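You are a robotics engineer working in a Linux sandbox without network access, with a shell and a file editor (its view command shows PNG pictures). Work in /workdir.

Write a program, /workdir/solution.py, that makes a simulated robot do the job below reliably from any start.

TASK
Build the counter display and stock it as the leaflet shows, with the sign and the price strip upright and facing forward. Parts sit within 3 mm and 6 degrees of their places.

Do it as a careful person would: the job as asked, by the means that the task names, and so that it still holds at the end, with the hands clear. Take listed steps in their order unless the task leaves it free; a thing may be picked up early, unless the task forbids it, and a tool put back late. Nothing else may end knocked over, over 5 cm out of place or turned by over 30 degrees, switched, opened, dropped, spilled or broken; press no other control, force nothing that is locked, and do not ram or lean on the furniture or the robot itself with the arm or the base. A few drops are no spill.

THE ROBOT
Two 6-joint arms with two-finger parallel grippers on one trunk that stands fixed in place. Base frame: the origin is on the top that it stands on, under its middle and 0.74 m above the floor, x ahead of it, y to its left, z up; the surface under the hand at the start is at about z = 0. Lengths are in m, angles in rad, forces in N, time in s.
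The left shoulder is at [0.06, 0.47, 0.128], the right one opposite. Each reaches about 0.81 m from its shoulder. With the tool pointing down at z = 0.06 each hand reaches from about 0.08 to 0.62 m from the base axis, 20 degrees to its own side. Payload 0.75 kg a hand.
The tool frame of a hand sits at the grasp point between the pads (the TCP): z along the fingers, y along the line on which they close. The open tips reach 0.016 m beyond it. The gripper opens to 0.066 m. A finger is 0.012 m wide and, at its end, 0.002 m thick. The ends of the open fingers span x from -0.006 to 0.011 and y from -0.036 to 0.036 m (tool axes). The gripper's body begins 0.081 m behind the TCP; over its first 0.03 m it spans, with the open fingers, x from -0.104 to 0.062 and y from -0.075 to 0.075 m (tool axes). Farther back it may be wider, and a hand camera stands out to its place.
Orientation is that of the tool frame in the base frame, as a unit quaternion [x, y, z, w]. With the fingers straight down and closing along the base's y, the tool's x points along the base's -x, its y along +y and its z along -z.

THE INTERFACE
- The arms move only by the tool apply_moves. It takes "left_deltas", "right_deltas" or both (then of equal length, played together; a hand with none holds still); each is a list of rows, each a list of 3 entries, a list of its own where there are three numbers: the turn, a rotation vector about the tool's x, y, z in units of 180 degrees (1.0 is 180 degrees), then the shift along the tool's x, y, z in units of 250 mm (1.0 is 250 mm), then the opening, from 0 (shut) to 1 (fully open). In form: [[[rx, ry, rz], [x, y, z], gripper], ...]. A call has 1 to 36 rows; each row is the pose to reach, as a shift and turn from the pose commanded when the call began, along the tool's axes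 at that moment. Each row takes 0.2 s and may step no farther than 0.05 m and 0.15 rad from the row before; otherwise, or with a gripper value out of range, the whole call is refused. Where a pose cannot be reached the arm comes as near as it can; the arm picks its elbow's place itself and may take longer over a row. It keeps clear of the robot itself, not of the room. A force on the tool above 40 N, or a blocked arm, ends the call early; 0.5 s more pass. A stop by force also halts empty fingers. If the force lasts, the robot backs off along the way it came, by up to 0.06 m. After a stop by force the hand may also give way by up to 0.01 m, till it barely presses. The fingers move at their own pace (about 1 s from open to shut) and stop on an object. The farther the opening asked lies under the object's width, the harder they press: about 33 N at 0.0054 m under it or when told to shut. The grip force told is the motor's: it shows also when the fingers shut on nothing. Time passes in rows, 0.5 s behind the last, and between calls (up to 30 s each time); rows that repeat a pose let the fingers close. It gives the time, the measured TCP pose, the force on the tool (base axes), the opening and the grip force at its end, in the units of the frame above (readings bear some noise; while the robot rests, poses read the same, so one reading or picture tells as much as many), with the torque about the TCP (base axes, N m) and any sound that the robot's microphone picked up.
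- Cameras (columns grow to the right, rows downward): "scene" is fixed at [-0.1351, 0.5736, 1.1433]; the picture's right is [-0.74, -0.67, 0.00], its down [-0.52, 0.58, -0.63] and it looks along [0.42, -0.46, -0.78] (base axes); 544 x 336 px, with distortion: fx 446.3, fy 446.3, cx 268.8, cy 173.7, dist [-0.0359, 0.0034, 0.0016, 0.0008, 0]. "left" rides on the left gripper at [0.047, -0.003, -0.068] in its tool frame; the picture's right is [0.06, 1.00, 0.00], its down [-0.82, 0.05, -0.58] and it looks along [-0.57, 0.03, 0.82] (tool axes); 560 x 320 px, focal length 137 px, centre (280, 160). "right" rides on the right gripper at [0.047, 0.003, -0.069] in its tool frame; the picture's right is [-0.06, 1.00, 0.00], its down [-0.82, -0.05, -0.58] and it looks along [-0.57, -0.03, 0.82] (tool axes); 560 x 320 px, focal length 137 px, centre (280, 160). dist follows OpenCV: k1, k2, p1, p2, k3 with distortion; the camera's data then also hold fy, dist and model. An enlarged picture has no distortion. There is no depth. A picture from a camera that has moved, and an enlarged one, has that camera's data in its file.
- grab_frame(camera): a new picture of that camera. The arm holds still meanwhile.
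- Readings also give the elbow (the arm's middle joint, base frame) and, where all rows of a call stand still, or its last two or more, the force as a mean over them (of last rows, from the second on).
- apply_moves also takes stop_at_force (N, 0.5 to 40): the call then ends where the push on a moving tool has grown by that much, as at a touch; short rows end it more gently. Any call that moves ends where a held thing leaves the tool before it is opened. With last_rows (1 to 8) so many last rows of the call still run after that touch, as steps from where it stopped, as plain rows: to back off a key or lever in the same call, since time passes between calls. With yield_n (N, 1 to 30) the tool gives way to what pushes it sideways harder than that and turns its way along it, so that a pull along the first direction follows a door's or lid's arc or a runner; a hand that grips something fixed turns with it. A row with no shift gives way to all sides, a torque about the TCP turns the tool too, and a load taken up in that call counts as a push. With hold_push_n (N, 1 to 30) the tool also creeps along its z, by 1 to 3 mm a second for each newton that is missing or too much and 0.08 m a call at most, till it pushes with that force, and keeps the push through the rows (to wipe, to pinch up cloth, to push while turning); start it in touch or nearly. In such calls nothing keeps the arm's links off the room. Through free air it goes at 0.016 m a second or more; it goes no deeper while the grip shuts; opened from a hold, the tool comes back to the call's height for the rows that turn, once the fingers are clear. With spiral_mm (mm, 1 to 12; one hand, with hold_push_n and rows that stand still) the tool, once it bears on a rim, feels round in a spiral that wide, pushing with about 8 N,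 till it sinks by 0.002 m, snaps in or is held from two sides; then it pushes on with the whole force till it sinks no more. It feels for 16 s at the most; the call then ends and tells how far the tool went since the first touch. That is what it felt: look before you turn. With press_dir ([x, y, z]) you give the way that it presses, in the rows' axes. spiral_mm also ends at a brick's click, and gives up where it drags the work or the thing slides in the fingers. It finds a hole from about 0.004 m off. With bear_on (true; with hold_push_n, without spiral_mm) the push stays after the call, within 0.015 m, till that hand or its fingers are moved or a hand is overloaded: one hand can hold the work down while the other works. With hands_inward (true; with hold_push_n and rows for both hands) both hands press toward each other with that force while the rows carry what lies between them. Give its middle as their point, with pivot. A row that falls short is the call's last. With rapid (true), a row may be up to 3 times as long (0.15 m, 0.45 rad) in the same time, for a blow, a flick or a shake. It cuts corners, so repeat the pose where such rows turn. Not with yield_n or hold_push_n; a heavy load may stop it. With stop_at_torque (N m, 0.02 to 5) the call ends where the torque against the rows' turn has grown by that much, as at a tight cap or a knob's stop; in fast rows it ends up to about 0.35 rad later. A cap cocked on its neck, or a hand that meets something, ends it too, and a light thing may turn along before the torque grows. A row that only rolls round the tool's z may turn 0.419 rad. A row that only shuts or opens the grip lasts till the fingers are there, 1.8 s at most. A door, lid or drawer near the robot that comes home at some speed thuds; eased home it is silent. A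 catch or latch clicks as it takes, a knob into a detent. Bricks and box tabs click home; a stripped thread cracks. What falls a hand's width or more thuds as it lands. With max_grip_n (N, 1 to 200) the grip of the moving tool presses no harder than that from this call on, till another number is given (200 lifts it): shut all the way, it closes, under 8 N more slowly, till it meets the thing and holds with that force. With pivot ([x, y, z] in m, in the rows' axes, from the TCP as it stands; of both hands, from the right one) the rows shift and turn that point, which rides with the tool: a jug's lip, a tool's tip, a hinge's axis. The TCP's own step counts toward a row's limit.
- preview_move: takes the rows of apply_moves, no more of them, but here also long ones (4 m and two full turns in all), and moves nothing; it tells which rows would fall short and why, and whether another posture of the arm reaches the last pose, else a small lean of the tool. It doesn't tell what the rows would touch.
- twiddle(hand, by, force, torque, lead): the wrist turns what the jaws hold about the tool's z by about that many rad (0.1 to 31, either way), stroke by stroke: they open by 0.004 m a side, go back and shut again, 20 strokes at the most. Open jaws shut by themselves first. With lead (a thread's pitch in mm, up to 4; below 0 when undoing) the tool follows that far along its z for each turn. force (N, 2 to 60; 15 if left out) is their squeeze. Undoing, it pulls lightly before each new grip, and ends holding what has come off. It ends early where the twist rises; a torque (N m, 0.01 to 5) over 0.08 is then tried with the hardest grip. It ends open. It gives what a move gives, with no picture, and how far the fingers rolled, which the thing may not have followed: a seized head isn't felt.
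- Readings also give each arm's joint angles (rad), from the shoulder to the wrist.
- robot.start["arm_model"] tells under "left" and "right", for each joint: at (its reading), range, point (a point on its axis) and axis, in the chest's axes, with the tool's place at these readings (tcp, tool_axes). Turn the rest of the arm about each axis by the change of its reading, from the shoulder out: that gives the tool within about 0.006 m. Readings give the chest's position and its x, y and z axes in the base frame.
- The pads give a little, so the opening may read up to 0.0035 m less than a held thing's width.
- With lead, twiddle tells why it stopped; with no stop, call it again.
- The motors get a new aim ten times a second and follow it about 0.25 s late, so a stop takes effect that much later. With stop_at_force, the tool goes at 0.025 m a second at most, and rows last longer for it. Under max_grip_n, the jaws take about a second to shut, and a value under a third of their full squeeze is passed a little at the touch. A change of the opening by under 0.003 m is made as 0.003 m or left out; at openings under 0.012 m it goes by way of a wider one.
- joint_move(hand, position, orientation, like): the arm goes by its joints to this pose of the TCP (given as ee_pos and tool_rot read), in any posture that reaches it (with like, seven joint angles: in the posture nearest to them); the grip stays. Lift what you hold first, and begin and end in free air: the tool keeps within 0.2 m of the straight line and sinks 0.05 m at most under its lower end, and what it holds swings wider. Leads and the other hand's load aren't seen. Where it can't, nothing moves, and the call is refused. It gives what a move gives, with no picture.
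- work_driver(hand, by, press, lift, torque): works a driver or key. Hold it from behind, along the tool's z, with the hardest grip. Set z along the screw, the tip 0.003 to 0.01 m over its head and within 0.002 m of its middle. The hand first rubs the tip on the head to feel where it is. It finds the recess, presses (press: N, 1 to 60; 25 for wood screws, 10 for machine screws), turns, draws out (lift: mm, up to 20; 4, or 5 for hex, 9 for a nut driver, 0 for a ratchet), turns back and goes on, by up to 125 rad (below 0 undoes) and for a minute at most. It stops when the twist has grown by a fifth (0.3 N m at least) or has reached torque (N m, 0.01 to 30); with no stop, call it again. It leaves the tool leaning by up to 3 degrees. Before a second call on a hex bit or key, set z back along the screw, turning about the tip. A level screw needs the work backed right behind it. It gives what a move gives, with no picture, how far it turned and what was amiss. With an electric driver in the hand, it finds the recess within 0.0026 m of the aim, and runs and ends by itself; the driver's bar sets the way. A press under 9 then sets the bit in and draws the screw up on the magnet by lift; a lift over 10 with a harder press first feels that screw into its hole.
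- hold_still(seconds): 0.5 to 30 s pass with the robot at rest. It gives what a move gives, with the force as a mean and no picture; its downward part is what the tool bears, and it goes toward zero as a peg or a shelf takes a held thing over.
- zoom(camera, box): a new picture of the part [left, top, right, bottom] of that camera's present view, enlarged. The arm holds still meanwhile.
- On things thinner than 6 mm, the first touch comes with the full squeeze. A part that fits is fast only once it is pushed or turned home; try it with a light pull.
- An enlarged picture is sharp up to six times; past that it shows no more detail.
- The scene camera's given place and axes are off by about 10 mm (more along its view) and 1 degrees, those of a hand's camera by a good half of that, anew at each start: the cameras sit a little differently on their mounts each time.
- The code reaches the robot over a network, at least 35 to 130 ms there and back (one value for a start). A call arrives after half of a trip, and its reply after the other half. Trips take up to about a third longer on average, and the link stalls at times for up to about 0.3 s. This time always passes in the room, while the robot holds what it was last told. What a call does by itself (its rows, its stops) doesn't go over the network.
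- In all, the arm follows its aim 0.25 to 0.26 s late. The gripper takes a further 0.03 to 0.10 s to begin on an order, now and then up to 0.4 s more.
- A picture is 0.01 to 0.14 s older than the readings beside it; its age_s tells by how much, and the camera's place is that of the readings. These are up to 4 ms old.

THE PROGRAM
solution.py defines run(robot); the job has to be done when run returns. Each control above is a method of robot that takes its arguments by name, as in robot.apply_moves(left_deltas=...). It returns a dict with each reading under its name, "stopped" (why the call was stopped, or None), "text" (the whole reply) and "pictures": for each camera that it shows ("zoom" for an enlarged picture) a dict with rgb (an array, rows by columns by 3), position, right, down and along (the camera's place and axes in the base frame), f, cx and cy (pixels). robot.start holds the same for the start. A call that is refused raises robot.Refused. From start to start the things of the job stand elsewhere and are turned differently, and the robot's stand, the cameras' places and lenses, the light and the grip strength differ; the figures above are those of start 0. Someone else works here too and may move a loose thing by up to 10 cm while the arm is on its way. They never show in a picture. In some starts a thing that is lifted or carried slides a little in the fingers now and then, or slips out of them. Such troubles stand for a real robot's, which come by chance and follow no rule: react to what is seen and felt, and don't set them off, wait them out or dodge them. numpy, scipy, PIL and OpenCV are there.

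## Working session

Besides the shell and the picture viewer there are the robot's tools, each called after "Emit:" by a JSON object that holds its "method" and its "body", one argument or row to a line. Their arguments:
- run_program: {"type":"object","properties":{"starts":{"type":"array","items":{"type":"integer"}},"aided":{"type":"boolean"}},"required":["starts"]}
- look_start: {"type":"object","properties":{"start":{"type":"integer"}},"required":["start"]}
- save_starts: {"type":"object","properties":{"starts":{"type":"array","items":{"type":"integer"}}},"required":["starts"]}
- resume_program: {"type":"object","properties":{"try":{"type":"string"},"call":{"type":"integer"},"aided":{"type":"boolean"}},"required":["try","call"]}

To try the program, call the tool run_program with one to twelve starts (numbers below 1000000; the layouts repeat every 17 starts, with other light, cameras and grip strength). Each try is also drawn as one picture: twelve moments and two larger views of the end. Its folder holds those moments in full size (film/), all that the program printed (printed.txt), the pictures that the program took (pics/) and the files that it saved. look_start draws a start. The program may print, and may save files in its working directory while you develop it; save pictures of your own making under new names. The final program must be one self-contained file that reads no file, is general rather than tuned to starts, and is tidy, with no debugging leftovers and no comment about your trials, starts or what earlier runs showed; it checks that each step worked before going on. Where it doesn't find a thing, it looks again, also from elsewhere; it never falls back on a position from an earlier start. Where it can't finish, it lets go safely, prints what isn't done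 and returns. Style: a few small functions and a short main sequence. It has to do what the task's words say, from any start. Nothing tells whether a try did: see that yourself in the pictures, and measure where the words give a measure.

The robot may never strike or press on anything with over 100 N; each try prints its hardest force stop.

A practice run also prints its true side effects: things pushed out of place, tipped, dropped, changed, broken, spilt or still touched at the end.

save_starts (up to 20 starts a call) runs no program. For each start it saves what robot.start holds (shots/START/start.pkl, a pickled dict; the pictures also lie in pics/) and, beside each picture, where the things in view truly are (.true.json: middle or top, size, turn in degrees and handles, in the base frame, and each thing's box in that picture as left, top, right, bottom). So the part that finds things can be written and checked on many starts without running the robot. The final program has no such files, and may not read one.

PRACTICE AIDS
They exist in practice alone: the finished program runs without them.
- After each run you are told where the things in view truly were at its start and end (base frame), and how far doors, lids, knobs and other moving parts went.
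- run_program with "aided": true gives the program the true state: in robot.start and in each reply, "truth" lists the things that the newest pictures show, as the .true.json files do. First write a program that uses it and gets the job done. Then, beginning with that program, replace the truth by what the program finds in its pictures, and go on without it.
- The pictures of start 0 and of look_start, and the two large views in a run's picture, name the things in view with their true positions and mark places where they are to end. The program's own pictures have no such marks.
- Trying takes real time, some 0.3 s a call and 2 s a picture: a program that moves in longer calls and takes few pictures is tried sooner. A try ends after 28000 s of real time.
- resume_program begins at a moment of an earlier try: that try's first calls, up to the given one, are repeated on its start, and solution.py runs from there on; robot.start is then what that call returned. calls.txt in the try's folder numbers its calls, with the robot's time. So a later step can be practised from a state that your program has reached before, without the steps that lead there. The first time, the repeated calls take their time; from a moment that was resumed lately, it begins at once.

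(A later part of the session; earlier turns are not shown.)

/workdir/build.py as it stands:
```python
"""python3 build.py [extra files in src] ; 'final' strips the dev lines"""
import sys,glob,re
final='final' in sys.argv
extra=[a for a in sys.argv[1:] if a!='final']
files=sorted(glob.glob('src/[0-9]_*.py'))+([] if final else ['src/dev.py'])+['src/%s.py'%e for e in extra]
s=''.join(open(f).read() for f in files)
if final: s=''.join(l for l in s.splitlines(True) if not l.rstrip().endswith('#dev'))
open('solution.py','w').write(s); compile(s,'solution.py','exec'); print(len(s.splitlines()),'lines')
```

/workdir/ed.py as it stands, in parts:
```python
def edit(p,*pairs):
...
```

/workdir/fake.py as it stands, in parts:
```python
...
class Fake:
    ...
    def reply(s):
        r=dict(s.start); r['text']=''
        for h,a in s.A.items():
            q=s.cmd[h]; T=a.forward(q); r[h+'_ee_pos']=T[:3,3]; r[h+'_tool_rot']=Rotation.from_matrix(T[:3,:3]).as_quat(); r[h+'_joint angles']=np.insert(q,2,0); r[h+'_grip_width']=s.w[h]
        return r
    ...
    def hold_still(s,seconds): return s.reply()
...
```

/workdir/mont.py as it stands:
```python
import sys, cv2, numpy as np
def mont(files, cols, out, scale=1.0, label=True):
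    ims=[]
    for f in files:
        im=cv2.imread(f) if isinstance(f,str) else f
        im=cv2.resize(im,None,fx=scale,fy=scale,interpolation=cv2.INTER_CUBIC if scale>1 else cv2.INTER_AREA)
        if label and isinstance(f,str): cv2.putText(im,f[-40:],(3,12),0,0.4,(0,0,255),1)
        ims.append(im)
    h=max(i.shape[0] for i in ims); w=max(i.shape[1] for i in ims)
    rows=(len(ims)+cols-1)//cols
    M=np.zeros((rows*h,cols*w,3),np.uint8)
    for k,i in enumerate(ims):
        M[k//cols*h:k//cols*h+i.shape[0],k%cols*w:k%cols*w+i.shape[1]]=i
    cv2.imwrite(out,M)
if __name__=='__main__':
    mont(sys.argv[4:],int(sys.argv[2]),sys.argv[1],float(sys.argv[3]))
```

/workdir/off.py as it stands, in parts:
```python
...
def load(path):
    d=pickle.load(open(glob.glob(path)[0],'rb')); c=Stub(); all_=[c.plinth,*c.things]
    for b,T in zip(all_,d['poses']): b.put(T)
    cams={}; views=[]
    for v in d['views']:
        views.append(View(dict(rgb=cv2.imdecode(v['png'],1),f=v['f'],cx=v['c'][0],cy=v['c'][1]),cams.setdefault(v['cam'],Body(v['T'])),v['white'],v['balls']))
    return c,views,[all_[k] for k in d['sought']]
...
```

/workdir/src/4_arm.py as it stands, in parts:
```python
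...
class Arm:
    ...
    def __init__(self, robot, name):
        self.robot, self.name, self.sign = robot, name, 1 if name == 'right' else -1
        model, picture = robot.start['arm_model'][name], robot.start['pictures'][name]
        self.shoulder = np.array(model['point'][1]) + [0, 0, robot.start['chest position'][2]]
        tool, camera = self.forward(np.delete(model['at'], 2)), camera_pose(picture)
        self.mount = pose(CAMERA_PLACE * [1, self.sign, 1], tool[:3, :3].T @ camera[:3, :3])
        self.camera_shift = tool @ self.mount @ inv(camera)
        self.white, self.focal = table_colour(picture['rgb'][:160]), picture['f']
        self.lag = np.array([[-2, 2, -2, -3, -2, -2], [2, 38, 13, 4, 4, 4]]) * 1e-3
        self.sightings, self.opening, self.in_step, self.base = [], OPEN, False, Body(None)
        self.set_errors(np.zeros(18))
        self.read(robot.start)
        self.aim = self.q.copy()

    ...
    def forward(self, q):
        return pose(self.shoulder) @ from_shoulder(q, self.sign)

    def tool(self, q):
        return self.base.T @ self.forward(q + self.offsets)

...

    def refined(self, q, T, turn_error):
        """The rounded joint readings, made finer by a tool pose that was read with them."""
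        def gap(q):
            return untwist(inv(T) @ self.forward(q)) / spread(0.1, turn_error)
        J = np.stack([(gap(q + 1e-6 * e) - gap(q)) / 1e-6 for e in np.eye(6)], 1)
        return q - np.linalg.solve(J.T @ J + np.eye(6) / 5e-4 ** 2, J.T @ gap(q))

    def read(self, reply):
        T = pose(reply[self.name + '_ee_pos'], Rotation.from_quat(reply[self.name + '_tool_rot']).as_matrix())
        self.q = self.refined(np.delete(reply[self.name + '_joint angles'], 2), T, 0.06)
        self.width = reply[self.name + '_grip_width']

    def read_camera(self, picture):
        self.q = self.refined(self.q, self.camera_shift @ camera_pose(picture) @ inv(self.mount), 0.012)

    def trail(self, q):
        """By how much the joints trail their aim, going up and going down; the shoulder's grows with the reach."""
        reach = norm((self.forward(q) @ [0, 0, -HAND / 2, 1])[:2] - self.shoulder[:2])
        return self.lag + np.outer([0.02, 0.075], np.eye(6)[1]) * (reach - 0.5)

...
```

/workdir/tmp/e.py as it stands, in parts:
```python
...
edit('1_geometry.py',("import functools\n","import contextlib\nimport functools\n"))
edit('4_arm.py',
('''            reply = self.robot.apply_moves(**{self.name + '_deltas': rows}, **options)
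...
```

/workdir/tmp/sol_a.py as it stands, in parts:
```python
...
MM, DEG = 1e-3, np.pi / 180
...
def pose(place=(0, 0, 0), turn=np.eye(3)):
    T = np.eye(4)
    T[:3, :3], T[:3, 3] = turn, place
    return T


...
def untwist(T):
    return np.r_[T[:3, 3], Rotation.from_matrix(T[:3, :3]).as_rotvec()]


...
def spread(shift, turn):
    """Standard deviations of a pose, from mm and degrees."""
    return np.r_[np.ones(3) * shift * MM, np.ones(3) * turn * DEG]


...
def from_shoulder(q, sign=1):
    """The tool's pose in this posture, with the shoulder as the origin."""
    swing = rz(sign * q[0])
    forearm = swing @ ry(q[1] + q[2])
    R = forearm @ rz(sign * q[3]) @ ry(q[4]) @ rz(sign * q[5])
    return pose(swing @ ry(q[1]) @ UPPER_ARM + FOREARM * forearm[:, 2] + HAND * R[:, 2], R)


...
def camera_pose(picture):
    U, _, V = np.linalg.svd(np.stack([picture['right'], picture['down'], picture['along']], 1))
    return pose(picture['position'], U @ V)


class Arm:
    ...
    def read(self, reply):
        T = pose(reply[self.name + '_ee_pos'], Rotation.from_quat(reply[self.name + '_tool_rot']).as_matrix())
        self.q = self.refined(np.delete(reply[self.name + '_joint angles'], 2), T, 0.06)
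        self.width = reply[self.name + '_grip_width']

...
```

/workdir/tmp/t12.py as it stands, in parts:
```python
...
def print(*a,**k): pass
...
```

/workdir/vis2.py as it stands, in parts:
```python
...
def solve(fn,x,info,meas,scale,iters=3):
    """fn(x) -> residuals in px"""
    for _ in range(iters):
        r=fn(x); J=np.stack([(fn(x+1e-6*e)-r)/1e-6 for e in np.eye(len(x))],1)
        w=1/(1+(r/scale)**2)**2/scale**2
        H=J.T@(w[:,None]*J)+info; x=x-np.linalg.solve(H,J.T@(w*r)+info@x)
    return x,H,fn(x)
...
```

```bash
cd /workdir; cat src/6_cell.py; cat src/dev.py
```

```text
# ---------------------------------------------------------------- moving about and looking

class Obstacles:
    """What an arm has to keep clear of: the table, bodies, and the balls of the other arm."""

    def __init__(self, bodies, balls=np.array([[0, 0, -1, 0]])):
        solids = [[planes @ inv(body.T) for planes, _, hollow in body.shape.parts if not hollow] for body in bodies]
        parts = sum(solids, [])
        self.planes, self.balls = np.vstack(parts), balls
        self.parts, self.bodies = (np.cumsum([0] + [len(group) for group in groups[:-1]]) for groups in (parts, solids))

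    def distances(self, points):
        """From each point to each body."""
        to_parts = np.maximum.reduceat(points @ self.planes[:, :3].T + self.planes[:, 3], self.parts, 1)
        return np.minimum.reduceat(to_parts, self.bodies, 1)

    def gaps(self, balls):
        """The room between the balls and each obstacle."""
        centres = balls[:, :3]
        robot = (cdist(centres, self.balls[:, :3]) - self.balls[:, 3]).min(1) - 0.01
        return (np.c_[self.distances(centres), robot, centres[:, 2]] - balls[:, 3:]).min(0)

    def gap(self, balls):
        return self.gaps(balls).min()


def strain(q):
    """How awkward a posture is: a nearly straight elbow, or joints near their ends."""
    room = np.minimum(q - LIMITS[0], LIMITS[1] - q) / [0.06, 0.1, 0.1, 0.3, 0.25, 0.3]
    return 4 * max(0, 1.0 - q[2]) ** 2 + np.maximum(0, 1 - room) ** 2 @ [1.5, 0.5, 0.5, 0.5, 0.5, 0.5]


class Passage:
    """An arm's way, with what it holds, from where it is to a pose."""

    def __init__(self, arm, held, T, obstacles):
        self.arm, self.obstacles, self.start, self.goal = arm, obstacles, arm.q, arm.joints(T)
        self.load = np.vstack([np.zeros((0, 3))] + [apply(thing.local, thing.shape.points[::5]) for thing in held])
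        self.ends = np.array([arm.T[:3, 3], T[:3, 3]])
        rooms = self.gaps(self.start), self.gaps(self.goal)
        self.rooms = np.array([np.minimum(room, max(room.min(), 7 * MM)) for room in rooms]) - 1.5 * MM

    def gaps(self, q):
        carried = np.c_[apply(self.arm.tool(q), self.load), np.zeros(len(self.load))]
        return self.obstacles.gaps(np.vstack([self.arm.balls(q, self.arm.width), carried]))

    def clear(self, a, b, growth):
        """Whether the swing between two postures leaves room enough; the need grows from the passage's ends on."""
        for q in RANDOM.permutation(self.arm.swing(a, b, 0.008)[:-1]):
            away = norm(self.arm.tool(q)[:3, 3] - self.ends, axis=1, keepdims=True)
            needed = np.minimum((self.rooms + growth * away).min(0), 0.02)
            if not allowed(q, 0.022 * (away.min() < 0.05)) or (self.gaps(q) < needed).any():
                return False
        return True

    def detours(self, room):
        """Random postures with that much room, ever farther off the straight way."""
        for reach in np.linspace(0.02, 0.32, 1000):
            share = np.clip(RANDOM.uniform(-0.3, 1.3), 0, 1)
            T = raised(self.arm.tool(self.start + (self.goal - self.start) * share), RANDOM.uniform(0, 4 * reach))
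            q = self.arm.joints(T @ twist(RANDOM.normal(0, np.repeat([reach / 2, reach * 2], 3))))
            if allowed(q) and self.gaps(q).min() > room:
                yield q

    def route(self, growth, room):
        """Postures with clear swings between them, if any are found: two trees grow toward each other."""
        def link(tree, q):
            nearest = sorted(tree, key=lambda way: len(way) + norm(way[-1] - q))[:4]
            return next((way + [q] for way in nearest if self.clear(way[-1], q, growth)), None)

        if self.clear(self.start, self.goal, growth):
            return [self.start, self.goal]
        trees = [[self.start]], [[self.goal]]
        for q in self.detours(room):
            links = [link(tree, q) for tree in trees]
            if all(links):
                return links[0] + links[1][-2::-1]
            for tree, way in zip(trees, links):
                tree += [way] * bool(way)


class Cell:
    """The robot and what is known of the table."""

    def __init__(self, robot):
        self.robot, self.arms = robot, [Arm(robot, 'left'), Arm(robot, 'right')]
        self.plinth, self.things = Body(None, PLINTH), parts_of_display()
        self.sign = next(thing for thing in self.things if thing.shape is SIGN)
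        self.fixtures, self.unseen = {}, True

    def other(self, arm):
        return self.arms[arm is self.arms[0]]

    def held_by(self, arm):
        return [thing for thing in self.things if thing.parent is arm]

    def bodies(self):
        return [body for body in (self.plinth, *self.things) if body.local is not None]

    def obstacles(self, arm, alone=False, without=None):
        """The other arm counts with room to go up and down, unless it will be out of the way."""
        bodies = [body for body in self.bodies() if body.parent is not arm and body is not without]
        bodies += list(self.fixtures.values()) + [Body(self.plinth.T, UNSEEN)] * self.unseen
        balls = self.other(arm).balls(self.other(arm).q, self.other(arm).width)
        swept = np.vstack([balls + [0, 0, z, 0] for z in (-0.025, 0.035)])
        return Obstacles(bodies) if alone else Obstacles(bodies, swept)

    def travel(self, arm, T):
        """Takes the tool and what it holds to a pose, by the joints and round what is in the way."""
        if not arm.in_step:
            arm.get_in_step()
        passage = Passage(arm, self.held_by(arm), T, self.obstacles(arm))
        way = passage.route(0.12, 0.025) or passage.route(0.03, 0.012)
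        if not way:
            raise Trouble(f'there is no clear way for the {arm.name} arm')
        arm.follow([q for a, b in zip(way, way[1:]) for q in [a, *arm.swing(a, b)]])
        arm.get_in_step()

    def park(self, arm):
        T = pose((0.27, -0.5 * arm.sign, 0.34 if self.held_by(arm) else 0.24), lean(0, 10))
        if norm(arm.T[:3, 3] - T[:3, 3]) > 0.02:
            self.travel(arm, T)

    def robot_balls(self, arm, q):
        """The robot's parts that can hide something from this arm's camera."""
        other = self.other(arm)
        return np.vstack([hand_balls(arm.tool(q), arm.width)[:2 * len(FINGER)], other.balls(other.q, other.width)])

    def look(self, arm, points=None, camera=None):
        """A picture from the arm's camera, enlarged round the points if there are any."""
        if points is None:
            picture = self.robot.grab_frame(camera=arm.name)['pictures'][arm.name]
        else:
            seen = apply(inv(arm.T @ arm.eye), points)
            uv = np.clip(FRAME / 2 + arm.focal * seen[:, :2] / np.maximum(seen[:, 2:], 0.01), 0, FRAME)
            half = FRAME / 2 * np.clip(((np.ptp(uv, axis=0) + 14) / FRAME).max(), 1 / 5, 1)
            middle = np.clip((uv.min(0) + uv.max(0)) / 2, half, FRAME - half)
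            corners = np.r_[middle - half, middle + half].tolist()
            reply = self.robot.zoom(camera=arm.name, box=corners)
            DEV['truth'] = DEV.get('truth', [])[-3:] + [reply.get('truth', [])]  #dev
            picture = reply['pictures']['zoom']
        q0 = arm.q  #dev
        arm.read_camera(picture)
        DEV.setdefault('moves', []).append(dict(arm='look' + arm.name, jump=untwist(inv(arm.tool(q0)) @ arm.T), q=arm.q))  #dev
        return View(picture, camera or Body(arm.T @ arm.eye), arm.white, self.robot_balls(arm, arm.q))

    def viewpoints(self, arm, targets, distances, tilts, count):
        """Random free poses of the tool whose camera sees a target just beside the fingertips, with their views."""
        obstacles = self.obstacles(arm)
        blank = {'rgb': np.zeros((*FRAME[::-1], 3), np.uint8), 'f': arm.focal, 'cx': FRAME[0] / 2, 'cy': FRAME[1] / 2}
        for target in RANDOM.choice(targets, count):
            R = lean(RANDOM.uniform(0, 360), RANDOM.uniform(*tilts), RANDOM.uniform(-180, 180))
            T = pose(target - R @ (arm.eye[:3, 3] + np.array([-0.15, 0, 0.99]) * RANDOM.uniform(*distances)), R)
            q = arm.joints(T)
            if allowed(q) and strain(q) < 0.6 and obstacles.gap(arm.balls(q, OPEN)) > 0.022:
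                yield T, View(blank, Body(T @ arm.eye), arm.white, self.robot_balls(arm, q))

    def visit(self, arm, choices):
        """Goes to the best of the (score, pose) choices to which there is a way."""
        for _, T in sorted(choices, key=lambda choice: -choice[0])[:4]:
            with contextlib.suppress(Trouble):
                return self.travel(arm, T)
            print('visit failed')  #dev
        raise Trouble(f'the {arm.name} arm finds no place to look from')


# ---------------------------------------------------------------- getting to know the table

LOOSE, CAMERA = spread(1, 0.8), spread(1.5, 0.4)
PLINTH_RESTS = resting(PLINTH, range(-39, 40, 3))


def on_table(body):
    """The spread of a body that can slide and turn on the table; a round one is not turned about its own axis, and
    the height and tilt of one that is propped on something are not sure either."""
    up = body.T[2, :3] ** 2
    flat = spread(10 - 9.7 * up, 0.1 + 4.9 * up * [1, 1, not getattr(body, 'round', False)])
    return np.maximum(flat, spread(6, 6) * getattr(body, 'propped', False))


def share_out(things, shape, way):
    """Lets the like things of that shape take each other's places, so that they stand in their order along a way."""
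    twins = [thing for thing in things if thing.shape is shape and thing.T[2, 3] < 0.03]
    for thing, T in zip(twins, sorted([twin.T for twin in twins], key=lambda T: T[:2, 3] @ way)):
        thing.put(T)


class Surveyor(Cell):
    """Finds out where the cameras, the fingers and the parts are."""

    def find_plinth(self):
        """A first idea of where the plinth is, which also tells roughly where the leaflets stand. While it does not
        show, the hands go up and toward the middle to look again."""
        for least, y in ((0.4, 0.3), (0.35, 0.16), (0.3, 0.38), (0.25, 0.23)):
            peaks = [search(PLINTH, PLINTH_RESTS, [self.look(arm)])[0] for arm in self.arms]
            T, score = max(peaks, key=lambda peak: peak[1])
            print('plinth', round(score, 2))  #dev
            if score > least:
                break
            for arm in self.arms:
                arm.get_in_step()
                arm.follow(arm.swing(arm.q, arm.joints(pose((0.27, -y * arm.sign, 0.28), lean(0, 0)))))
        else:
            raise Trouble('the plinth is not to be seen')
        self.plinth.put(T)
        self.fixtures = {'leaflet': Body(T @ pose((0.13, -0.36, 0)), LEAFLET), 'next': Body(T, NEIGHBOURS),
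                         'leaflet end': Body(T @ pose((0.13, -0.27, 0)), LEAFLET),
                         'far leaflet': Body(T @ pose((0.15, 0.63, 0)), LEAFLET),
                         'pole': Body(np.eye(4), POLE, self.arms[0].base),
                         **{arm.name: Body(pose(arm.shoulder * [1, 1, 0]), ARM_BASE, arm.base) for arm in self.arms}}

    def sight_plinth(self, arm):
        """From where the plinth shows, learns where the arm's camera is; gives how far off it was reckoned."""
        view = self.look(arm, self.plinth.points(9) if len(arm.sightings) > 3 else None)
        reckoned = view.camera.T
        for T in [self.plinth.T] + [T for T, _ in search(PLINTH, PLINTH_RESTS, [view])[:3]]:
            view.camera.put(self.plinth.T @ inv(T) @ reckoned)
            share, covariance = fit([view], {view.camera: spread(15, 4)}, [self.plinth], [self.plinth],
                                    (20, 14, 8, 4, 2, 2))
            print('cal', arm.name, round(share[self.plinth], 2), dev_gap(reckoned, view.camera.T))  #dev
            if share[self.plinth] > 0.72:
                arm.calibrate(view.camera.T, covariance)
                return norm((view.camera.T @ inv(reckoned) @ self.plinth.T - self.plinth.T)[:3, 3])
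        return np.inf

    def calibrate(self, arm):
        """Looks at the plinth from many sides, till it shows where it is expected."""
        self.sight_plinth(arm)
        self.park(self.other(arm))
        for _ in range(20):
            choices = []
            for T, view in self.viewpoints(arm, [self.plinth.T[:3, 3] + [0, 0, 0.02]], (0.2, 0.32), (0, 50), 500):
                q, shown = arm.joints(T), view.shows(self.plinth.points(25), [self.plinth]).mean()
                novelty = min([norm((q - seen) * [3, 2, 2, 1, 1, 0.5]) for seen, _, _ in arm.sightings] + [1.5])
                choices.append((shown ** 3 * novelty - 0.03 * norm(q - arm.q), T))
            self.visit(arm, choices)
            if self.sight_plinth(arm) < 4 * MM and len(arm.sightings) >= 9:
                return
        raise Trouble(f'the {arm.name} camera does not make out the plinth')

    def get_ready(self):
        """Finds the plinth and calibrates both arms on it."""
        for arm in self.arms:
            arm.sightings = []
        self.find_plinth()
        for arm in self.arms:
            self.calibrate(arm)

    def scan(self):
        """Pictures from places that together show all of the table and the leaflet."""
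        def gain(view):
            near = np.minimum(1, 0.35 / norm(points - view.camera.T[:3, 3], axis=1))
            return view.shows(points, self.bodies()) * near ** 3

        drawings = apply(self.fixtures['leaflet'].T, [point for point, _, _ in LEAFLET.probes[::4]])
        points = np.vstack([TABLE[22:180:11, 30:290:11].reshape(-1, 3) + [0, 0, 0.02], drawings])
        seen, views, self.unseen = np.zeros(len(points)), [], True
        for arm, count in zip(self.arms[::-1], (7, 4)):
            self.park(self.other(arm))
            for _ in range(0 if self.held_by(arm) else count):
                places = self.viewpoints(arm, points[points[:, 1] * arm.sign < 0.15], (0.28, 0.42), (0, 30), 500)
                self.visit(arm, [((gain(view) * 0.3 ** seen).sum(), T) for T, view in places])
                views.append(self.look(arm))
                seen += gain(views[-1])
        self.unseen = False
        return views

    def guesses(self, thing, last, views):
        """Poses at which the thing may be, with scores and whether it would be propped: where it last was, where
        its colours show, and after trouble also its seat or on top of something. Where the leaflet or another thing
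        stands, or a twin last stood, is left out."""
        def off_leaflet(T):
            return LEAFLET.is_outside(apply(inv(self.fixtures['leaflet'].T) @ T, thing.shape.centre))

        def free(T):
            inner = apply(T, thing.shape.points[::9] * 0.9 + thing.shape.centre * 0.1)
            return off_leaflet(T) and others.distances(inner).min() > 0

        twins = [Body(T, twin.shape) for twin, T in last.items() if twin.shape is thing.shape and twin is not thing]
        others, middle = Obstacles(self.bodies() + twins), pose(thing.shape.centre)
        if thing in last:
            yield last[thing], 0.3, thing.propped
        for group in thing.rests:
            peaks = search(thing.shape, group, views)
            yield from [(T, score, False) for T, score in peaks if score > 0.07 and free(T)][:4]
        if thing.troubles and not thing.found and all(support.done for support in thing.supports):
            yield self.plinth.T @ thing.seat, 0.15, False
        if thing.troubles and thing.stands:
            peaks = search(thing.shape, [raised(T, 0.02) for T in thing.rests[0]], views)
            starts = [raised(T, -0.02) for T, _ in peaks if off_leaflet(T)][:5]
            for T, score in sorted(search_aloft(thing.shape, starts, views), key=lambda found: -found[1])[:2]:
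                for roll in (0, 20, -20, 40, -40):
                    yield T @ middle @ pose(turn=ry(roll * DEG)) @ inv(middle), score, True

    def match(self, body, T, views):
        """Fits the body from that pose on; gives the share of its edges that the views show."""
        body.put(T)
        reaches = (9, 7, 5, 4, 3, 3) if getattr(body, 'propped', False) else (9, 5, 3)
        return fit(views, {body: on_table(body)}, [body], self.bodies(), reaches)[0][body]

    def seek(self, thing, last, views):
        """Puts the thing where its colours and edges show best; tells whether it was found."""
        best, place, propped = 0, None, False
        for T, score, thing.propped in self.guesses(thing, last, views):
            share = self.match(thing, T, views) if score * 0.7 > best else 0
            if share: print('   seek', thing.name, round(score, 2), round(share, 2), T[:3, 3].round(3))  #dev
            if share > 0.12 and share * score > best:
                best, place, propped = share * score, thing.T, thing.propped
            if share > 0.6:
                break
        thing.put(place)
        thing.propped = propped
        return best > 0

    def locate(self, views):
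        """Finds the plinth and the parts that are not yet in place; a part that does not show is marked so."""
        loose = [thing for thing in self.things if not thing.done and thing.parent not in self.arms]
        last = {body: body.T for body in self.bodies()}
        if not any(self.match(self.plinth, T, views) > 0.3
                   for T in (self.plinth.T, search(PLINTH, PLINTH_RESTS, views)[0][0])):
            self.plinth.put(last[self.plinth])
            raise Trouble('the plinth is not to be seen')
        for thing in loose:
            thing.put(None)
        for thing in loose:
            thing.found = self.seek(thing, last, views)
        for thing in loose:
            if not thing.found:
                thing.put(last.get(thing))
        found = [thing for thing in loose if thing.found]
        fit(views, {view.camera: CAMERA for view in views} | {thing: on_table(thing) / 3 for thing in found},
            [self.plinth, *found], self.bodies(), (4, 2))
        share_out(found, SIDE, (0.3, 1))
        share_out(found, SPRAY, (0.3, -1))

    def locate_leaflet(self, views):
        """The leaflet is known by its drawings."""
        T, score = search(LEAFLET, [pose(turn=self.fixtures['leaflet'].T[:3, :3])], views)[0]
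        if score > 0.2:
            self.fixtures['leaflet'] = self.fixtures['leaflet end'] = Body(T, LEAFLET)

    def survey(self):
        """Looks the table over and finds everything on it; the rack is where the sign stands at first."""
        views = self.scan()
        dev_survey(self, views)  #dev
        self.locate_leaflet(views)
        self.locate(views)
        if 'rack' not in self.fixtures and self.sign.found:
            self.fixtures['rack'] = Body(pose(self.sign.T[:3, 3], self.plinth.T[:3, :3]), RACK)
        dev_located(self, views)  #dev


import pickle, builtins, time, traceback
np.set_printoptions(precision=3, suppress=True, linewidth=200)
DEV = dict(shots=0, t0=time.time(), log=None)
def print(*a, **k):
    if DEV['log']: builtins.print('%4d' % (time.time() - DEV['t0']), *a, **k, file=DEV['log'], flush=True)
    if not DEV['log']: builtins.print(*a, **k)
    elif str(a[0]).startswith(('Not', 'Trouble', 'CRASH')):
        DEV['said'] = DEV.get('said', 0) + 1
        if DEV['said'] <= 5: builtins.print(' '.join(map(str, a))[-160:])
        if str(a[0]) == 'CRASH' and DEV['said'] > 3: raise SystemExit
def dev_gap(A, B):
    x = untwist(inv(A) @ B)
    return '[%.1f %.1f %.1f | %.1f %.1f %.1f]' % (*(x[:3] / MM), *(x[3:] / DEG))
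def dev_draw(cell, view, sought, reach=1):
    im = cv2.resize(np.ascontiguousarray(view.rgb[..., ::-1]), None, fx=2, fy=2, interpolation=cv2.INTER_CUBIC)
    for body in sought:
        index, uv, *_ = view.outline(body, cell.bodies())
        for u in uv: cv2.circle(im, (int(2 * u[0]), int(2 * u[1])), 2, (0, 0, 255), -1)
        _, _, pixels, normal = view.edges(body, cell.bodies(), reach * MM)
        for u in pixels: cv2.circle(im, (int(2 * u[0]), int(2 * u[1])), 1, (0, 255, 0) , -1)
    return im
def dev_views(views):
    return [dict(png=cv2.imencode('.png', v.rgb)[1], f=v.f, c=v.centre, T=v.camera.T, cam=id(v.camera), white=v.white, balls=v.balls) for v in views]
def dev_show(cell, views, sought, tag='fit', **more):
    every = (cell.plinth, *cell.things)
    pickle.dump(dict(views=dev_views(views), poses=[b.T if b.local is not None else None for b in every], sought=[every.index(b) for b in sought],
                     done=[t.done for t in cell.things], fixtures={k: b.T for k, b in cell.fixtures.items()}, **more), open('%03d%s.pkl' % (DEV['shots'], tag), 'wb'))
    print('      #%03d%s' % (DEV['shots'], tag)); DEV['shots'] += 1
def dev_survey(cell, views):
    dev_show(cell, views, [], 'survey', truth=cell.robot.start.get('truth'), base=[a.base.T for a in cell.arms], errors=[a.errors for a in cell.arms])
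def dev_located(cell, views):
    for t in cell.things:
        if not t.done: print('  at', t.name, (apply(inv(cell.plinth.T) @ t.T, t.shape.centre).round(3), 'up %.2f' % t.T[2, 2]) if t.found else 'NOT FOUND')
    print('  leaflet', (inv(cell.plinth.T) @ cell.fixtures['leaflet'].T)[:2, 3].round(3))
def dev_trouble(cell):
    r = cell.robot.grab_frame(camera='scene')
    for t in r.get('truth', ()): print('   truth', t['name'], t['centre'], t['yaw'], t['tilt'], t['foot_top_z'])
def dev_truth(cell, truth):
    names = {'right side': 'stepped side', 'left side': 'stepped side', 'white board': 'white step board', 'green board': 'green step board', 'price strip': 'yellow price strip', 'sign': 'blue header sign', 'spray': 'sealed spray'}
    pool = sorted(truth, key=lambda t: t['centre'][0] if t['name'] == 'stepped side' else 0.3 * t['centre'][0] - t['centre'][1])
    P = [t for t in pool if t['name'] == 'display plinth'][0]
    W = cell.plinth.T @ inv(pose((*P['centre'][:2], 0), rz((P['yaw'] + 90) * DEG)))
    out = {}
    for thing in cell.things:
        name = names.get(thing.name, thing.name.replace(' jar', ' balm jar'))
        t = next((t for t in pool if t['name'] == name), None)
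        if t is None: continue
        pool.remove(t)
        T = pose((*t['centre'][:2], round(t['foot_top_z'][0], 3) if t['foot_top_z'][0] < 0.002 else 0.004), rz((t['yaw'] + 90) * DEG))
        if 'side' in name: T = T @ pose((0.004, 0, 0))
        out[thing] = W @ T
    return out
def dev_sign(cell):
    seen = {}
    for truth in DEV.get('truth', []):
        for t in truth:
            if t['name'] == 'stepped side': seen['RL'[int(t['centre'][1] > cell.plinth.T[1, 3])]] = t
            elif t['name'] in ('blue header sign', 'display plinth'): seen[t['name'][0]] = t
    if 'b' in seen and seen['b']['centre'][2] > 0.12:
        print('true', {k: (*t['centre'][:2], t['yaw']) for k, t in sorted(seen.items())}, 'est', dev_gap(cell.plinth.T @ cell.sign.seat, cell.sign.T))
dev_run = run
def run(robot):
    DEV['log'] = open('log.txt', 'w')
    try: dev_run(robot)
    except Exception: print('CRASH', traceback.format_exc()[-900:])
    finally: pickle.dump(DEV.get('moves'), open('dev.pkl', 'wb'))
```

```bash
cd /workdir; cat ed.py; ls runs | tail -20; ls runs/035_start127; head -20 runs/035_start127/calls.txt
```

```text
def edit(p,*pairs):
    s=open('src/'+p).read()
    for a,b in pairs:
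        if isinstance(a,tuple):
            i=s.index(a[0]); j=s.index(a[1],i) if a[1] else len(s); s=s[:i]+b+s[j:]
        else:
            assert s.count(a)==1,(p,a,s.count(a))
            s=s.replace(a,b)
    open('src/'+p,'w').write(s)
031_start112
031_start113
032_start124
032_start125
032_start126
032_start127
032_start128
032_start129
032_start130
032_start131
032_start132
032_start133
032_start134
032_start135
033_start127
033_start129
035_start127
035_start129
035_start140
035_start141
000survey.pkl
001pick.pkl
002survey.pkl
003pick.pkl
004pick.pkl
005pick.pkl
006fit.pkl
007fit.pkl
008pick.pkl
009pick.pkl
010pick.pkl
011fit.pkl
012fit.pkl
013pick.pkl
014pick.pkl
015pick.pkl
016fit.pkl
017fit.pkl
018fit.pkl
019fit.pkl
020fit.pkl
021pick.pkl
022pick.pkl
023pick.pkl
024fit.pkl
025fit.pkl
026fit.pkl
027fit.pkl
028fit.pkl
029pick.pkl
030pick.pkl
031pick.pkl
032fit.pkl
033fit.pkl
034fit.pkl
035fit.pkl
036fit.pkl
037pick.pkl
038pick.pkl
039pick.pkl
040fit.pkl
041fit.pkl
042fit.pkl
043fit.pkl
044fit.pkl
045fit.pkl
046fit.pkl
047pick.pkl
048pick.pkl
049pick.pkl
050fit.pkl
051fit.pkl
052fit.pkl
053fit.pkl
054fit.pkl
055pick.pkl
056pick.pkl
057pick.pkl
058fit.pkl
059fit.pkl
060fit.pkl
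061fit.pkl
062fit.pkl
063fit.pkl
064pick.pkl
065pick.pkl
066pick.pkl
067fit.pkl
068fit.pkl
069fit.pkl
070fit.pkl
071fit.pkl
072pick.pkl
073pick.pkl
074pick.pkl
075fit.pkl
076fit.pkl
077fit.pkl
078fit.pkl
079fit.pkl
080pick.pkl
081pick.pkl
082pick.pkl
083fit.pkl
084fit.pkl
085fit.pkl
086fit.pkl
087fit.pkl
088pick.pkl
089pick.pkl
090pick.pkl
091fit.pkl
092fit.pkl
093fit.pkl
094fit.pkl
095fit.pkl
096fit.pkl
097fit.pkl
098fit.pkl
099fit.pkl
100pick.pkl
101pick.pkl
102pick.pkl
103fit.pkl
104fit.pkl
105fit.pkl
106fit.pkl
107fit.pkl
108pick.pkl
109pick.pkl
110pick.pkl
111fit.pkl
112fit.pkl
113fit.pkl
114fit.pkl
115fit.pkl
116pick.pkl
117pick.pkl
118pick.pkl
119fit.pkl
120fit.pkl
121fit.pkl
122fit.pkl
123fit.pkl
124fit.pkl
125fit.pkl
126fit.pkl
127fit.pkl
128fit.pkl
129fit.pkl
130fit.pkl
131survey.pkl
132fit.pkl
133pick.pkl
134pick.pkl
135pick.pkl
136fit.pkl
137fit.pkl
138fit.pkl
139fit.pkl
140fit.pkl
141fit.pkl
142fit.pkl
143fit.pkl
144fit.pkl
145fit.pkl
146fit.pkl
147fit.pkl
148survey.pkl
149fit.pkl
150pick.pkl
151pick.pkl
152pick.pkl
153fit.pkl
154fit.pkl
155fit.pkl
156fit.pkl
157fit.pkl
158fit.pkl
159fit.pkl
160fit.pkl
161fit.pkl
162fit.pkl
163fit.pkl
164fit.pkl
165survey.pkl
166fit.pkl
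167pick.pkl
168pick.pkl
169pick.pkl
170fit.pkl
171fit.pkl
172fit.pkl
173fit.pkl
174fit.pkl
175pick.pkl
176pick.pkl
177pick.pkl
178fit.pkl
179fit.pkl
180fit.pkl
181fit.pkl
182fit.pkl
183review.pkl
184pick.pkl
185pick.pkl
186pick.pkl
187fit.pkl
188fit.pkl
189fit.pkl
190review.pkl
calls.txt
dev.pkl
film
film.png
log.txt
pics
printed.txt
solution.py
1 0.5 s grab_frame
2 1.2 s grab_frame
3 2.5 s joint_move
4 4.8 s apply_moves
5 5.6 s joint_move
6 8.5 s apply_moves
7 8.6 s grab_frame
8 9.2 s grab_frame
9 9.8 s grab_frame
10 13.0 s apply_moves
11 13.8 s joint_move
12 17.1 s apply_moves
13 18.0 s joint_move
14 18.1 s grab_frame
15 23.8 s apply_moves
16 24.6 s joint_move
17 24.7 s grab_frame
18 31.9 s apply_moves
19 32.7 s joint_move
20 32.9 s grab_frame
```

```bash
cd /workdir; python3 build.py; cat > tmp/t10.py <<'E'
import sys
exec(open('off.py').read())
for run in sys.argv[1:]:
    moves=pickle.load(open('runs/%s/dev.pkl'%run,'rb'))
    for name,sign in (('left',-1),('right',1)):
        L=[m for m in moves if m['arm']=='look'+name]
        R=np.array([from_shoulder(m['q'],sign)[:3,:3] for m in L]); J=np.array([m['jump'] for m in L])
        A=np.concatenate([np.broadcast_to(np.eye(3),R.shape),R.transpose(0,2,1)],2).reshape(-1,6)
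        x=np.linalg.lstsq(A,J[:,:3].ravel(),rcond=None)[0]
        res=norm((J[:,:3].ravel()-A@x).reshape(-1,3),axis=1)
        print(run,name,len(L),'jump',np.percentile(norm(J[:,:3],axis=1),[50,90,100]).round(4)*1000,'tool',(x[:3]*1000).round(2),'base',(x[3:]*1000).round(2),'res',np.percentile(res,[50,90,100]).round(4)*1000,'rot',np.median(J[:,3:],0).round(5)/DEG)
E
python3 - 035_start127 035_start129 035_start140 035_start141 033_start127 031_start112 < tmp/t10.py; cat runs/035_start127/pics/000_right.json; ls runs/035_start127/pics | head
```

```text
1718 lines
035_start127 left 232 jump [0.3 0.7 2.8] tool [ 0.19 -0.12 -0.03] base [ 0.16  0.11 -0.18] res [0.3 0.6 2.9] rot [0.002 0.018 0.011]
035_start127 right 230 jump [1.3 3.6 4.5] tool [ 1.12 -0.08  0.45] base [ 1.12 -0.21  0.4 ] res [1.2 1.6 4. ] rot [0.032 0.025 0.001]
035_start129 left 132 jump [0.3 1.2 3.1] tool [ 0.03 -0.05 -0.26] base [-0.11 -0.08 -0.39] res [0.4 1.2 2.7] rot [ 0.006 -0.017  0.008]
035_start129 right 168 jump [0.4 0.9 3.6] tool [-0.01 -0.04 -0.06] base [-0.14 -0.08 -0.31] res [0.3 0.8 3.3] rot [ 0.05  -0.025  0.022]
035_start140 left 128 jump [0.3 1.3 3.8] tool [ 0.15 -0.09 -0.21] base [ 0.15  0.07 -0.48] res [0.4 1.  3.6] rot [ 0.006 -0.01   0.013]
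035_start140 right 153 jump [0.2 0.8 3.1] tool [-0.   -0.04 -0.05] base [-0.13 -0.04 -0.23] res [0.3 0.6 3. ] rot [ 0.021 -0.019  0.001]
035_start141 left 132 jump [0.2 1.  3.4] tool [-0.   -0.04 -0.12] base [-0.02  0.07 -0.27] res [0.3 0.8 3.2] rot [ 0.005 -0.025  0.005]
035_start141 right 130 jump [0.2 0.9 3.9] tool [-0.13 -0.07  0.01] base [-0.06 -0.01 -0.14] res [0.3 0.9 3.7] rot [ 0.033 -0.015  0.002]
033_start127 left 6 jump [0.3 0.4 0.4] tool [-0.11 -0.17  3.1 ] base [-0.08 -0.    3.22] res [0.3 0.3 0.3] rot [ 0.067 -0.022  0.019]
033_start127 right 3 jump [0.7 0.9 1. ] tool [ 0.96 -2.41 40.98] base [ 1.41  2.33 41.45] res [0.3 0.4 0.4] rot [ 0.    -0.017  0.025]
031_start112 left 177 jump [0.3 0.8 3.1] tool [ 0.    0.06 -0.14] base [-0.14 -0.1  -0.36] res [0.2 0.5 2.8] rot [-0.003 -0.007  0.005]
031_start112 right 248 jump [0.3 0.5 3.7] tool [-0.06  0.07 -0.09] base [-0.16 -0.04 -0.23] res [0.2 0.4 3.4] rot [-0.007 -0.031  0.009]
{"position": [0.3482, -0.466, 0.2721], "right": [0.0559, 0.9984, -0.0015], "down": [0.8206, -0.0452, 0.5697], "along": [0.5687, -0.0331, -0.8219], "f": 137.3, "cx": 280.0, "cy": 160.0, "age_s": 0.032}000_left.json
000_left.png
000_right.json
000_right.png
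000_scene.json
000_scene.png
001_left.json
001_left.png
002_right.json
002_right.png
```

```bash
cd /workdir; ls runs/035_start127/pics | wc -l; ls runs/035_start127/pics | sed -n 7,40p | tr '\n' ' '; python3 - <<'E'
import pickle,numpy as np
np.set_printoptions(precision=4,suppress=True,linewidth=200)
for n in (127,137,129):
    s=pickle.load(open('shots/%d/start.pkl'%n,'rb'))
    for a in ('left','right'):
        m=s['arm_model'][a]
        print(n,a,'at',m['at'],'joint',s[a+'_joint angles'],'tcp',m['tcp'],'ee',s[a+'_ee_pos'],s[a+'_tool_rot'],'cam',s['pictures'][a]['position'])
        print('   ',m['point'], s['chest position'])
E
cat runs/035_start127/pics/00[12]_*.json
```

```text
940
001_left.json 001_left.png 002_right.json 002_right.png 008_left.json 008_left.png 009_right.json 009_right.png 010_left.json 010_left.png 016_left.json 016_left.png 021_left.json 021_left.png 025_left.json 025_left.png 028_left.json 028_left.png 032_zoom.json 032_zoom.png 036_zoom.json 036_zoom.png 040_zoom.json 040_zoom.png 044_zoom.json 044_zoom.png 048_zoom.json 048_zoom.png 049_right.json 049_right.png 056_right.json 056_right.png 060_right.json 060_right.png 127 left at [0.15411, -0.09041, 0.0, 1.42855, -0.00175, 1.81497, 0.15272] joint [0.154, -0.091, 0.0, 1.429, -0.002, 1.815, 0.154] tcp [0.3781, 0.421, 0.1736] ee [0.3782, 0.421, 0.3018] [0.0, 1.0, 0.002, -0.005] cam [0.3316 0.4182 0.3705]
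    [[0.06, 0.47, -0.048], [0.06, 0.47, 0.0], [0.06, 0.47, 0.0], [0.0918, 0.4651, 0.3042], [0.2841, 0.4352, 0.3503], [0.3803, 0.4203, 0.3733], [0.3791, 0.4206, 0.2686]] [0.0002, 0.0001, 0.128]
127 right at [-0.00017, -0.06772, 0.0, 1.72753, -0.00244, 1.49069, -0.00419] joint [0.0, -0.068, 0.0, 1.728, -0.002, 1.491, -0.003] tcp [0.3962, -0.4705, 0.077] ee [0.3961, -0.4705, 0.2049] [-0.002, 1.0, -0.001, -0.004] cam [ 0.3482 -0.466   0.2721]
    [[0.06, -0.47, -0.048], [0.06, -0.47, 0.0], [0.06, -0.47, 0.0], [0.0991, -0.47, 0.3034], [0.2983, -0.47, 0.2856], [0.3979, -0.4701, 0.2768], [0.397, -0.4703, 0.172]] [0.0002, 0.0001, 0.128]
137 left at [0.71977, 0.17593, 0.0, 1.38649, -0.00105, 1.59174, 0.71855] joint [0.719, 0.176, 0.0, 1.386, -0.002, 1.592, 0.719] tcp [0.3675, 0.2008, 0.0878] ee [0.3676, 0.2009, 0.2158] [0.0, 1.0, 0.004, -0.004] cam [0.3219 0.1977 0.2828]
    [[0.06, 0.47, -0.048], [0.06, 0.47, 0.0], [0.06, 0.47, 0.0], [0.1436, 0.3967, 0.285], [0.294, 0.2649, 0.2866], [0.3692, 0.199, 0.2875], [0.3683, 0.1999, 0.1827]] [0.0001, -0.0001, 0.1279]
137 right at [0.91543, 0.36425, 0.0, 0.98838, 0.00192, 1.79943, 0.91351] joint [0.916, 0.365, 0.0, 0.988, 0.002, 1.799, 0.913] tcp [0.336, -0.1103, 0.1243] ee [0.3361, -0.11, 0.2524] [-0.001, 1.0, -0.004, -0.003] cam [ 0.2889 -0.1052  0.3208]
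    [[0.06, -0.47, -0.048], [0.06, -0.47, 0.0], [0.06, -0.47, 0.0], [0.1591, -0.3411, 0.2591], [0.278, -0.1863, 0.3024], [0.3375, -0.1089, 0.324], [0.3367, -0.1097, 0.2193]] [0.0001, -0.0001, 0.1279]
129 left at [0.91106, 0.32725, 0.0, 1.17112, 0.00052, 1.65824, 0.90879] joint [0.911, 0.326, 0.0, 1.171, 0.0, 1.658, 0.909] tcp [0.3352, 0.1152, 0.087] ee [0.3352, 0.1154, 0.215] [0.001, 1.0, 0.006, -0.004] cam [0.2891 0.1118 0.2836]
    [[0.06, 0.47, -0.048], [0.06, 0.47, 0.0], [0.06, 0.47, 0.0], [0.1537, 0.3493, 0.265], [0.2759, 0.1916, 0.2794], [0.3371, 0.1128, 0.2867], [0.3361, 0.1141, 0.182]] [0.0001, -0.0001, 0.128]
129 right at [0.87493, 0.14259, 0.0, 1.21039, 0.00035, 1.79943, 0.87127] joint [0.874, 0.143, 0.0, 1.21, 0.0, 1.799, 0.871] tcp [0.3115, -0.1688, 0.1537] ee [0.3116, -0.1687, 0.2817] [-0.002, 1.0, -0.004, -0.003] cam [ 0.2658 -0.1662  0.3503]
    [[0.06, -0.47, -0.048], [0.06, -0.47, 0.0], [0.06, -0.47, 0.0], [0.1251, -0.392, 0.2885], [0.2503, -0.2422, 0.3318], [0.3129, -0.1672, 0.3534], [0.3121, -0.1681, 0.2486]] [0.0001, -0.0001, 0.128]
{"position": [0.3316, 0.4182, 0.3705], "right": [-0.0601, 0.9982, 0.005], "down": [0.8217, 0.0466, 0.568], "along": [0.5667, 0.0382, -0.823], "f": 137.3, "cx": 280.0, "cy": 160.0, "age_s": 0.015}{"position": [0.3482, -0.4662, 0.2721], "right": [0.0559, 0.9984, -0.0028], "down": [0.8206, -0.0443, 0.5698], "along": [0.5688, -0.0341, -0.8218], "f": 137.3, "cx": 280.0, "cy": 160.0, "age_s": 0.026}
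```

```bash
cd /workdir; cat > tmp/t11.py <<'E'
import sys,os
exec(open('off.py').read())
for run in sys.argv[1:]:
    moves=pickle.load(open('runs/%s/dev.pkl'%run,'rb'))
    pics=sorted([p for p in glob.glob('runs/%s/pics/*.json'%run) if 'scene' not in p and 'true' not in p and not os.path.basename(p).startswith('000')],key=lambda p:int(os.path.basename(p).split('_')[0]))
    looks=[(i,m) for i,m in enumerate(moves) if m['arm'].startswith('look')]
    print(len(pics),len(looks))
    for name,sign in (('left',-1),('right',1)):
        rows=[]
        last=None
        for i,m in enumerate(moves):
            if m['arm']==name: last=m
            if m['arm']=='look'+name:
                k=[j for j,(ii,_) in enumerate(looks) if ii==i][0]
                if last is not None:
                    cam=camera_pose(json.load(open(pics[k])))
                    F=pose([0.0602,-0.47*sign,0.128])@from_shoulder(last['q'],sign)
                    G=inv(F)@cam
                    rows.append(np.r_[G[:3,3]*1000,Rotation.from_matrix(G[:3,:3]).as_rotvec()/DEG,last['q'],F[2,:3]])
                last=None
        rows=np.array(rows)
        print(run,name,len(rows),'median',np.median(rows[:,:6],0),'mad',np.median(np.abs(rows[:,:6]-np.median(rows[:,:6],0)),0))
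        if '127' in run and name=='right': print(rows[::6].round(2))
E
python3 - 035_start127 035_start129 035_start140 < tmp/t11.py
```

```text
462 462
035_start127 left 119 median [ 47.05   -2.742 -68.419 -28.104 -26.46   83.602] mad [0.424 0.383 0.297 0.09  0.109 0.052]
035_start127 right 141 median [ 49.64    2.367 -66.125 -26.857 -28.529  90.219] mad [0.843 0.77  0.448 0.088 0.088 0.04 ]
[[ 48.53   4.54 -66.98 -27.07 -28.55  90.22   0.68  -0.28   1.69   0.     1.73   0.68   0.    -0.    -1.  ]
 [ 50.51   2.12 -65.77 -26.84 -28.5   90.2    0.76   0.34   1.37   0.6    1.19  -2.94   0.06  -0.58  -0.81]
 [ 47.6    3.26 -67.84 -26.79 -28.82  89.93   1.05  -0.17   1.84  -0.41   1.56  -0.8    0.34  -0.22  -0.91]
 [ 48.39   1.5  -67.67 -26.75 -28.57  90.23   0.9   -0.11   1.83  -0.53   1.6   -1.39   0.52   0.09  -0.85]
 [ 48.01   1.66 -66.89 -26.77 -28.63  90.2    1.25   0.28   1.    -0.11   1.83  -0.89   0.05  -0.09  -0.99]
 [ 48.27   4.14 -66.18 -27.23 -28.71  90.23   0.42  -0.19   2.29   0.02   1.21   0.31   0.17  -0.03  -0.99]
 [ 48.43   1.65 -65.82 -26.86 -28.52  89.95   0.97   0.21   1.8    0.95   0.45  -2.05  -0.52  -0.6   -0.61]
 [ 49.17   3.88 -61.97 -27.01 -28.88  90.24   1.15   0.74   0.96   0.07   1.22   2.68   0.23   0.04  -0.97]
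 [ 50.73   3.38 -67.72 -26.94 -28.47  90.27   1.     0.42   1.66  -0.29   1.53   2.66  -0.52   0.01  -0.85]
 [ 47.7    1.98 -67.52 -26.38 -28.75  90.34   1.01   0.65   0.94   0.28   1.11  -0.68  -0.49  -0.04  -0.87]
 [ 49.1    1.23 -65.92 -26.85 -28.51  90.19   0.92   0.37   1.75  -0.64   0.75  -1.9    0.52   0.03  -0.85]
 [ 52.06   1.76 -69.9  -26.62 -28.76  90.44   1.19   0.57   1.01  -0.4    1.16  -2.41   0.53   0.05  -0.85]
 [ 49.26   1.3  -65.   -26.94 -28.53  90.15   1.16   0.41   1.4   -0.43   0.94  -2.36   0.53   0.05  -0.85]
 [ 50.42   2.11 -66.82 -26.71 -28.5   90.3    1.15   0.4    1.3   -0.39   1.04  -2.41   0.52   0.04  -0.85]
 [ 47.74   3.97 -67.44 -27.   -28.62  90.23   0.38   0.35   1.74  -0.14   1.57  -0.2    0.52  -0.02  -0.86]
 [ 49.93   1.91 -65.95 -26.82 -28.45  90.21   1.29   0.54   1.36  -0.53   0.87  -2.15   0.55   0.03  -0.83]
 [ 48.76   5.36 -66.24 -26.81 -28.54  90.15   0.35   0.31   1.82   0.06   1.56   0.19   0.52  -0.05  -0.85]
 [ 51.29   1.81 -64.55 -26.61 -28.52  90.33   1.29   0.47   1.52  -0.63   0.68  -2.19   0.63   0.05  -0.78]
 [ 50.03   2.13 -65.96 -26.8  -28.45  90.24   1.28   0.49   1.52  -0.67   0.64  -2.17   0.64   0.06  -0.76]
 [ 48.54   4.25 -67.18 -26.96 -28.63  90.26   0.34   0.33   1.92   0.08   1.59   0.13   0.65  -0.03  -0.76]
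 [ 50.07   2.01 -65.82 -26.85 -28.44  90.27   1.3    0.48   1.57  -0.76   0.59  -2.06   0.67   0.04  -0.74]
 [ 50.2    2.17 -65.62 -26.82 -28.4   90.14   1.27   0.47   1.56  -0.66   0.55  -2.22   0.66   0.04  -0.75]
 [ 47.6    2.83 -66.   -26.95 -28.63  90.14   0.11  -0.21   2.47   0.68   0.8   -1.67  -0.48  -0.01  -0.87]
 [ 48.59   4.97 -66.4  -27.08 -28.57  90.29   1.26   0.25   1.32  -0.32   1.08   1.24  -0.44   0.32  -0.84]]
300 300
035_start129 left 68 median [ 47.031  -2.798 -68.408 -28.13  -26.454  83.455] mad [0.167 0.167 0.212 0.065 0.061 0.032]
035_start129 right 115 median [ 46.604   3.465 -68.34  -26.843 -28.598  90.124] mad [0.542 0.417 0.354 0.076 0.074 0.054]
281 281
035_start140 left 71 median [ 47.336  -2.921 -68.29  -28.125 -26.472  83.599] mad [0.234 0.204 0.301 0.062 0.044 0.035]
035_start140 right 102 median [ 47.275   3.282 -68.105 -26.888 -28.595  90.263] mad [0.589 0.742 0.414 0.059 0.045 0.047]
```

```bash
cd /workdir; python3 - <<'E'
exec(open('ed.py').read())
edit('4_arm.py',
("""        self.camera_shift = tool @ self.mount @ inv(camera)
""",""),
(("    def refined(self, q, T, turn_error):","    def trail(self, q):"),
'''    def read(self, reply):
        """Takes the rounded joint readings, made finer by the tool pose that was read with them."""
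        def gap(q):
            return untwist(inv(T) @ self.forward(q)) / spread(0.1, 0.06)

        T = pose(reply[self.name + '_ee_pos'], Rotation.from_quat(reply[self.name + '_tool_rot']).as_matrix())
        q = np.delete(reply[self.name + '_joint angles'], 2)
        J = np.stack([(gap(q + 1e-6 * e) - gap(q)) / 1e-6 for e in np.eye(6)], 1)
        self.q = q - np.linalg.solve(J.T @ J + np.eye(6) / 5e-4 ** 2, J.T @ gap(q))
        self.width = reply[self.name + '_grip_width']

'''))
edit('6_cell.py',
("""        if points is None:
            picture = self.robot.grab_frame""","""        q0 = arm.q  #dev
        arm.read(self.robot.hold_still(seconds=0.5))
        if points is None:
            picture = self.robot.grab_frame"""),
("""        q0 = arm.q  #dev
        arm.read_camera(picture)
""",""),
("jump=untwist(inv(arm.tool(q0)) @ arm.T), q=arm.q))","jump=untwist(inv(arm.tool(q0)) @ arm.T), q=arm.q, cam=camera_pose(picture)))"),
('''"""A picture from the arm's camera, enlarged round the points if there are any."""''','''"""A picture from the arm's camera once it has come to rest, enlarged round the points if there are any."""'''))
E
grep -n "refined\|read_camera\|camera_shift\|camera_pose" src/*.py; python3 build.py; python3 - <<'E'
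import pickle,glob
for n in (127,137,129,0,1,2,3):
    s=pickle.load(open('shots/%d/start.pkl'%n,'rb'))
    print(n,[s['arm_model'][a]['point'][1] for a in ('left','right')],s['chest position'],s['chest axes'])
E
```

```text
src/4_arm.py:59:def camera_pose(picture):
src/4_arm.py:71:        tool, camera = self.forward(np.delete(model['at'], 2)), camera_pose(picture)
src/6_cell.py:146:        DEV.setdefault('moves', []).append(dict(arm='look' + arm.name, jump=untwist(inv(arm.tool(q0)) @ arm.T), q=arm.q, cam=camera_pose(picture)))  #dev
1713 lines
127 [[0.06, 0.47, 0.0], [0.06, -0.47, 0.0]] [0.0002, 0.0001, 0.128] [[1.0, 0.0, 0.0], [0.0, 1.0, 0.0], [0.0, 0.0, 1.0]]
137 [[0.06, 0.47, 0.0], [0.06, -0.47, 0.0]] [0.0001, -0.0001, 0.1279] [[1.0, 0.0004, 0.0], [-0.0004, 1.0, 0.0], [0.0, 0.0, 1.0]]
129 [[0.06, 0.47, 0.0], [0.06, -0.47, 0.0]] [0.0001, -0.0001, 0.128] [[1.0, 0.0004, 0.0], [-0.0004, 1.0, 0.0], [0.0, 0.0, 1.0]]
0 [[0.06, 0.47, 0.0], [0.06, -0.47, 0.0]] [-0.0001, -0.0, 0.1279] [[1.0, 0.0, 0.0], [0.0, 1.0, 0.0], [0.0, 0.0, 1.0]]
1 [[0.06, 0.47, 0.0], [0.06, -0.47, 0.0]] [-0.0, -0.0, 0.1283] [[1.0, 0.0004, 0.0], [-0.0004, 1.0, 0.0], [0.0, 0.0, 1.0]]
2 [[0.06, 0.47, 0.0], [0.06, -0.47, 0.0]] [0.0, 0.0002, 0.128] [[1.0, 0.0, 0.0], [0.0, 1.0, 0.0], [0.0, 0.0, 1.0]]
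3 [[0.06, 0.47, 0.0], [0.06, -0.47, 0.0]] [-0.0001, -0.0002, 0.128] [[1.0, 0.0, 0.0], [0.0, 1.0, 0.0], [0.0, 0.0, 1.0]]
```

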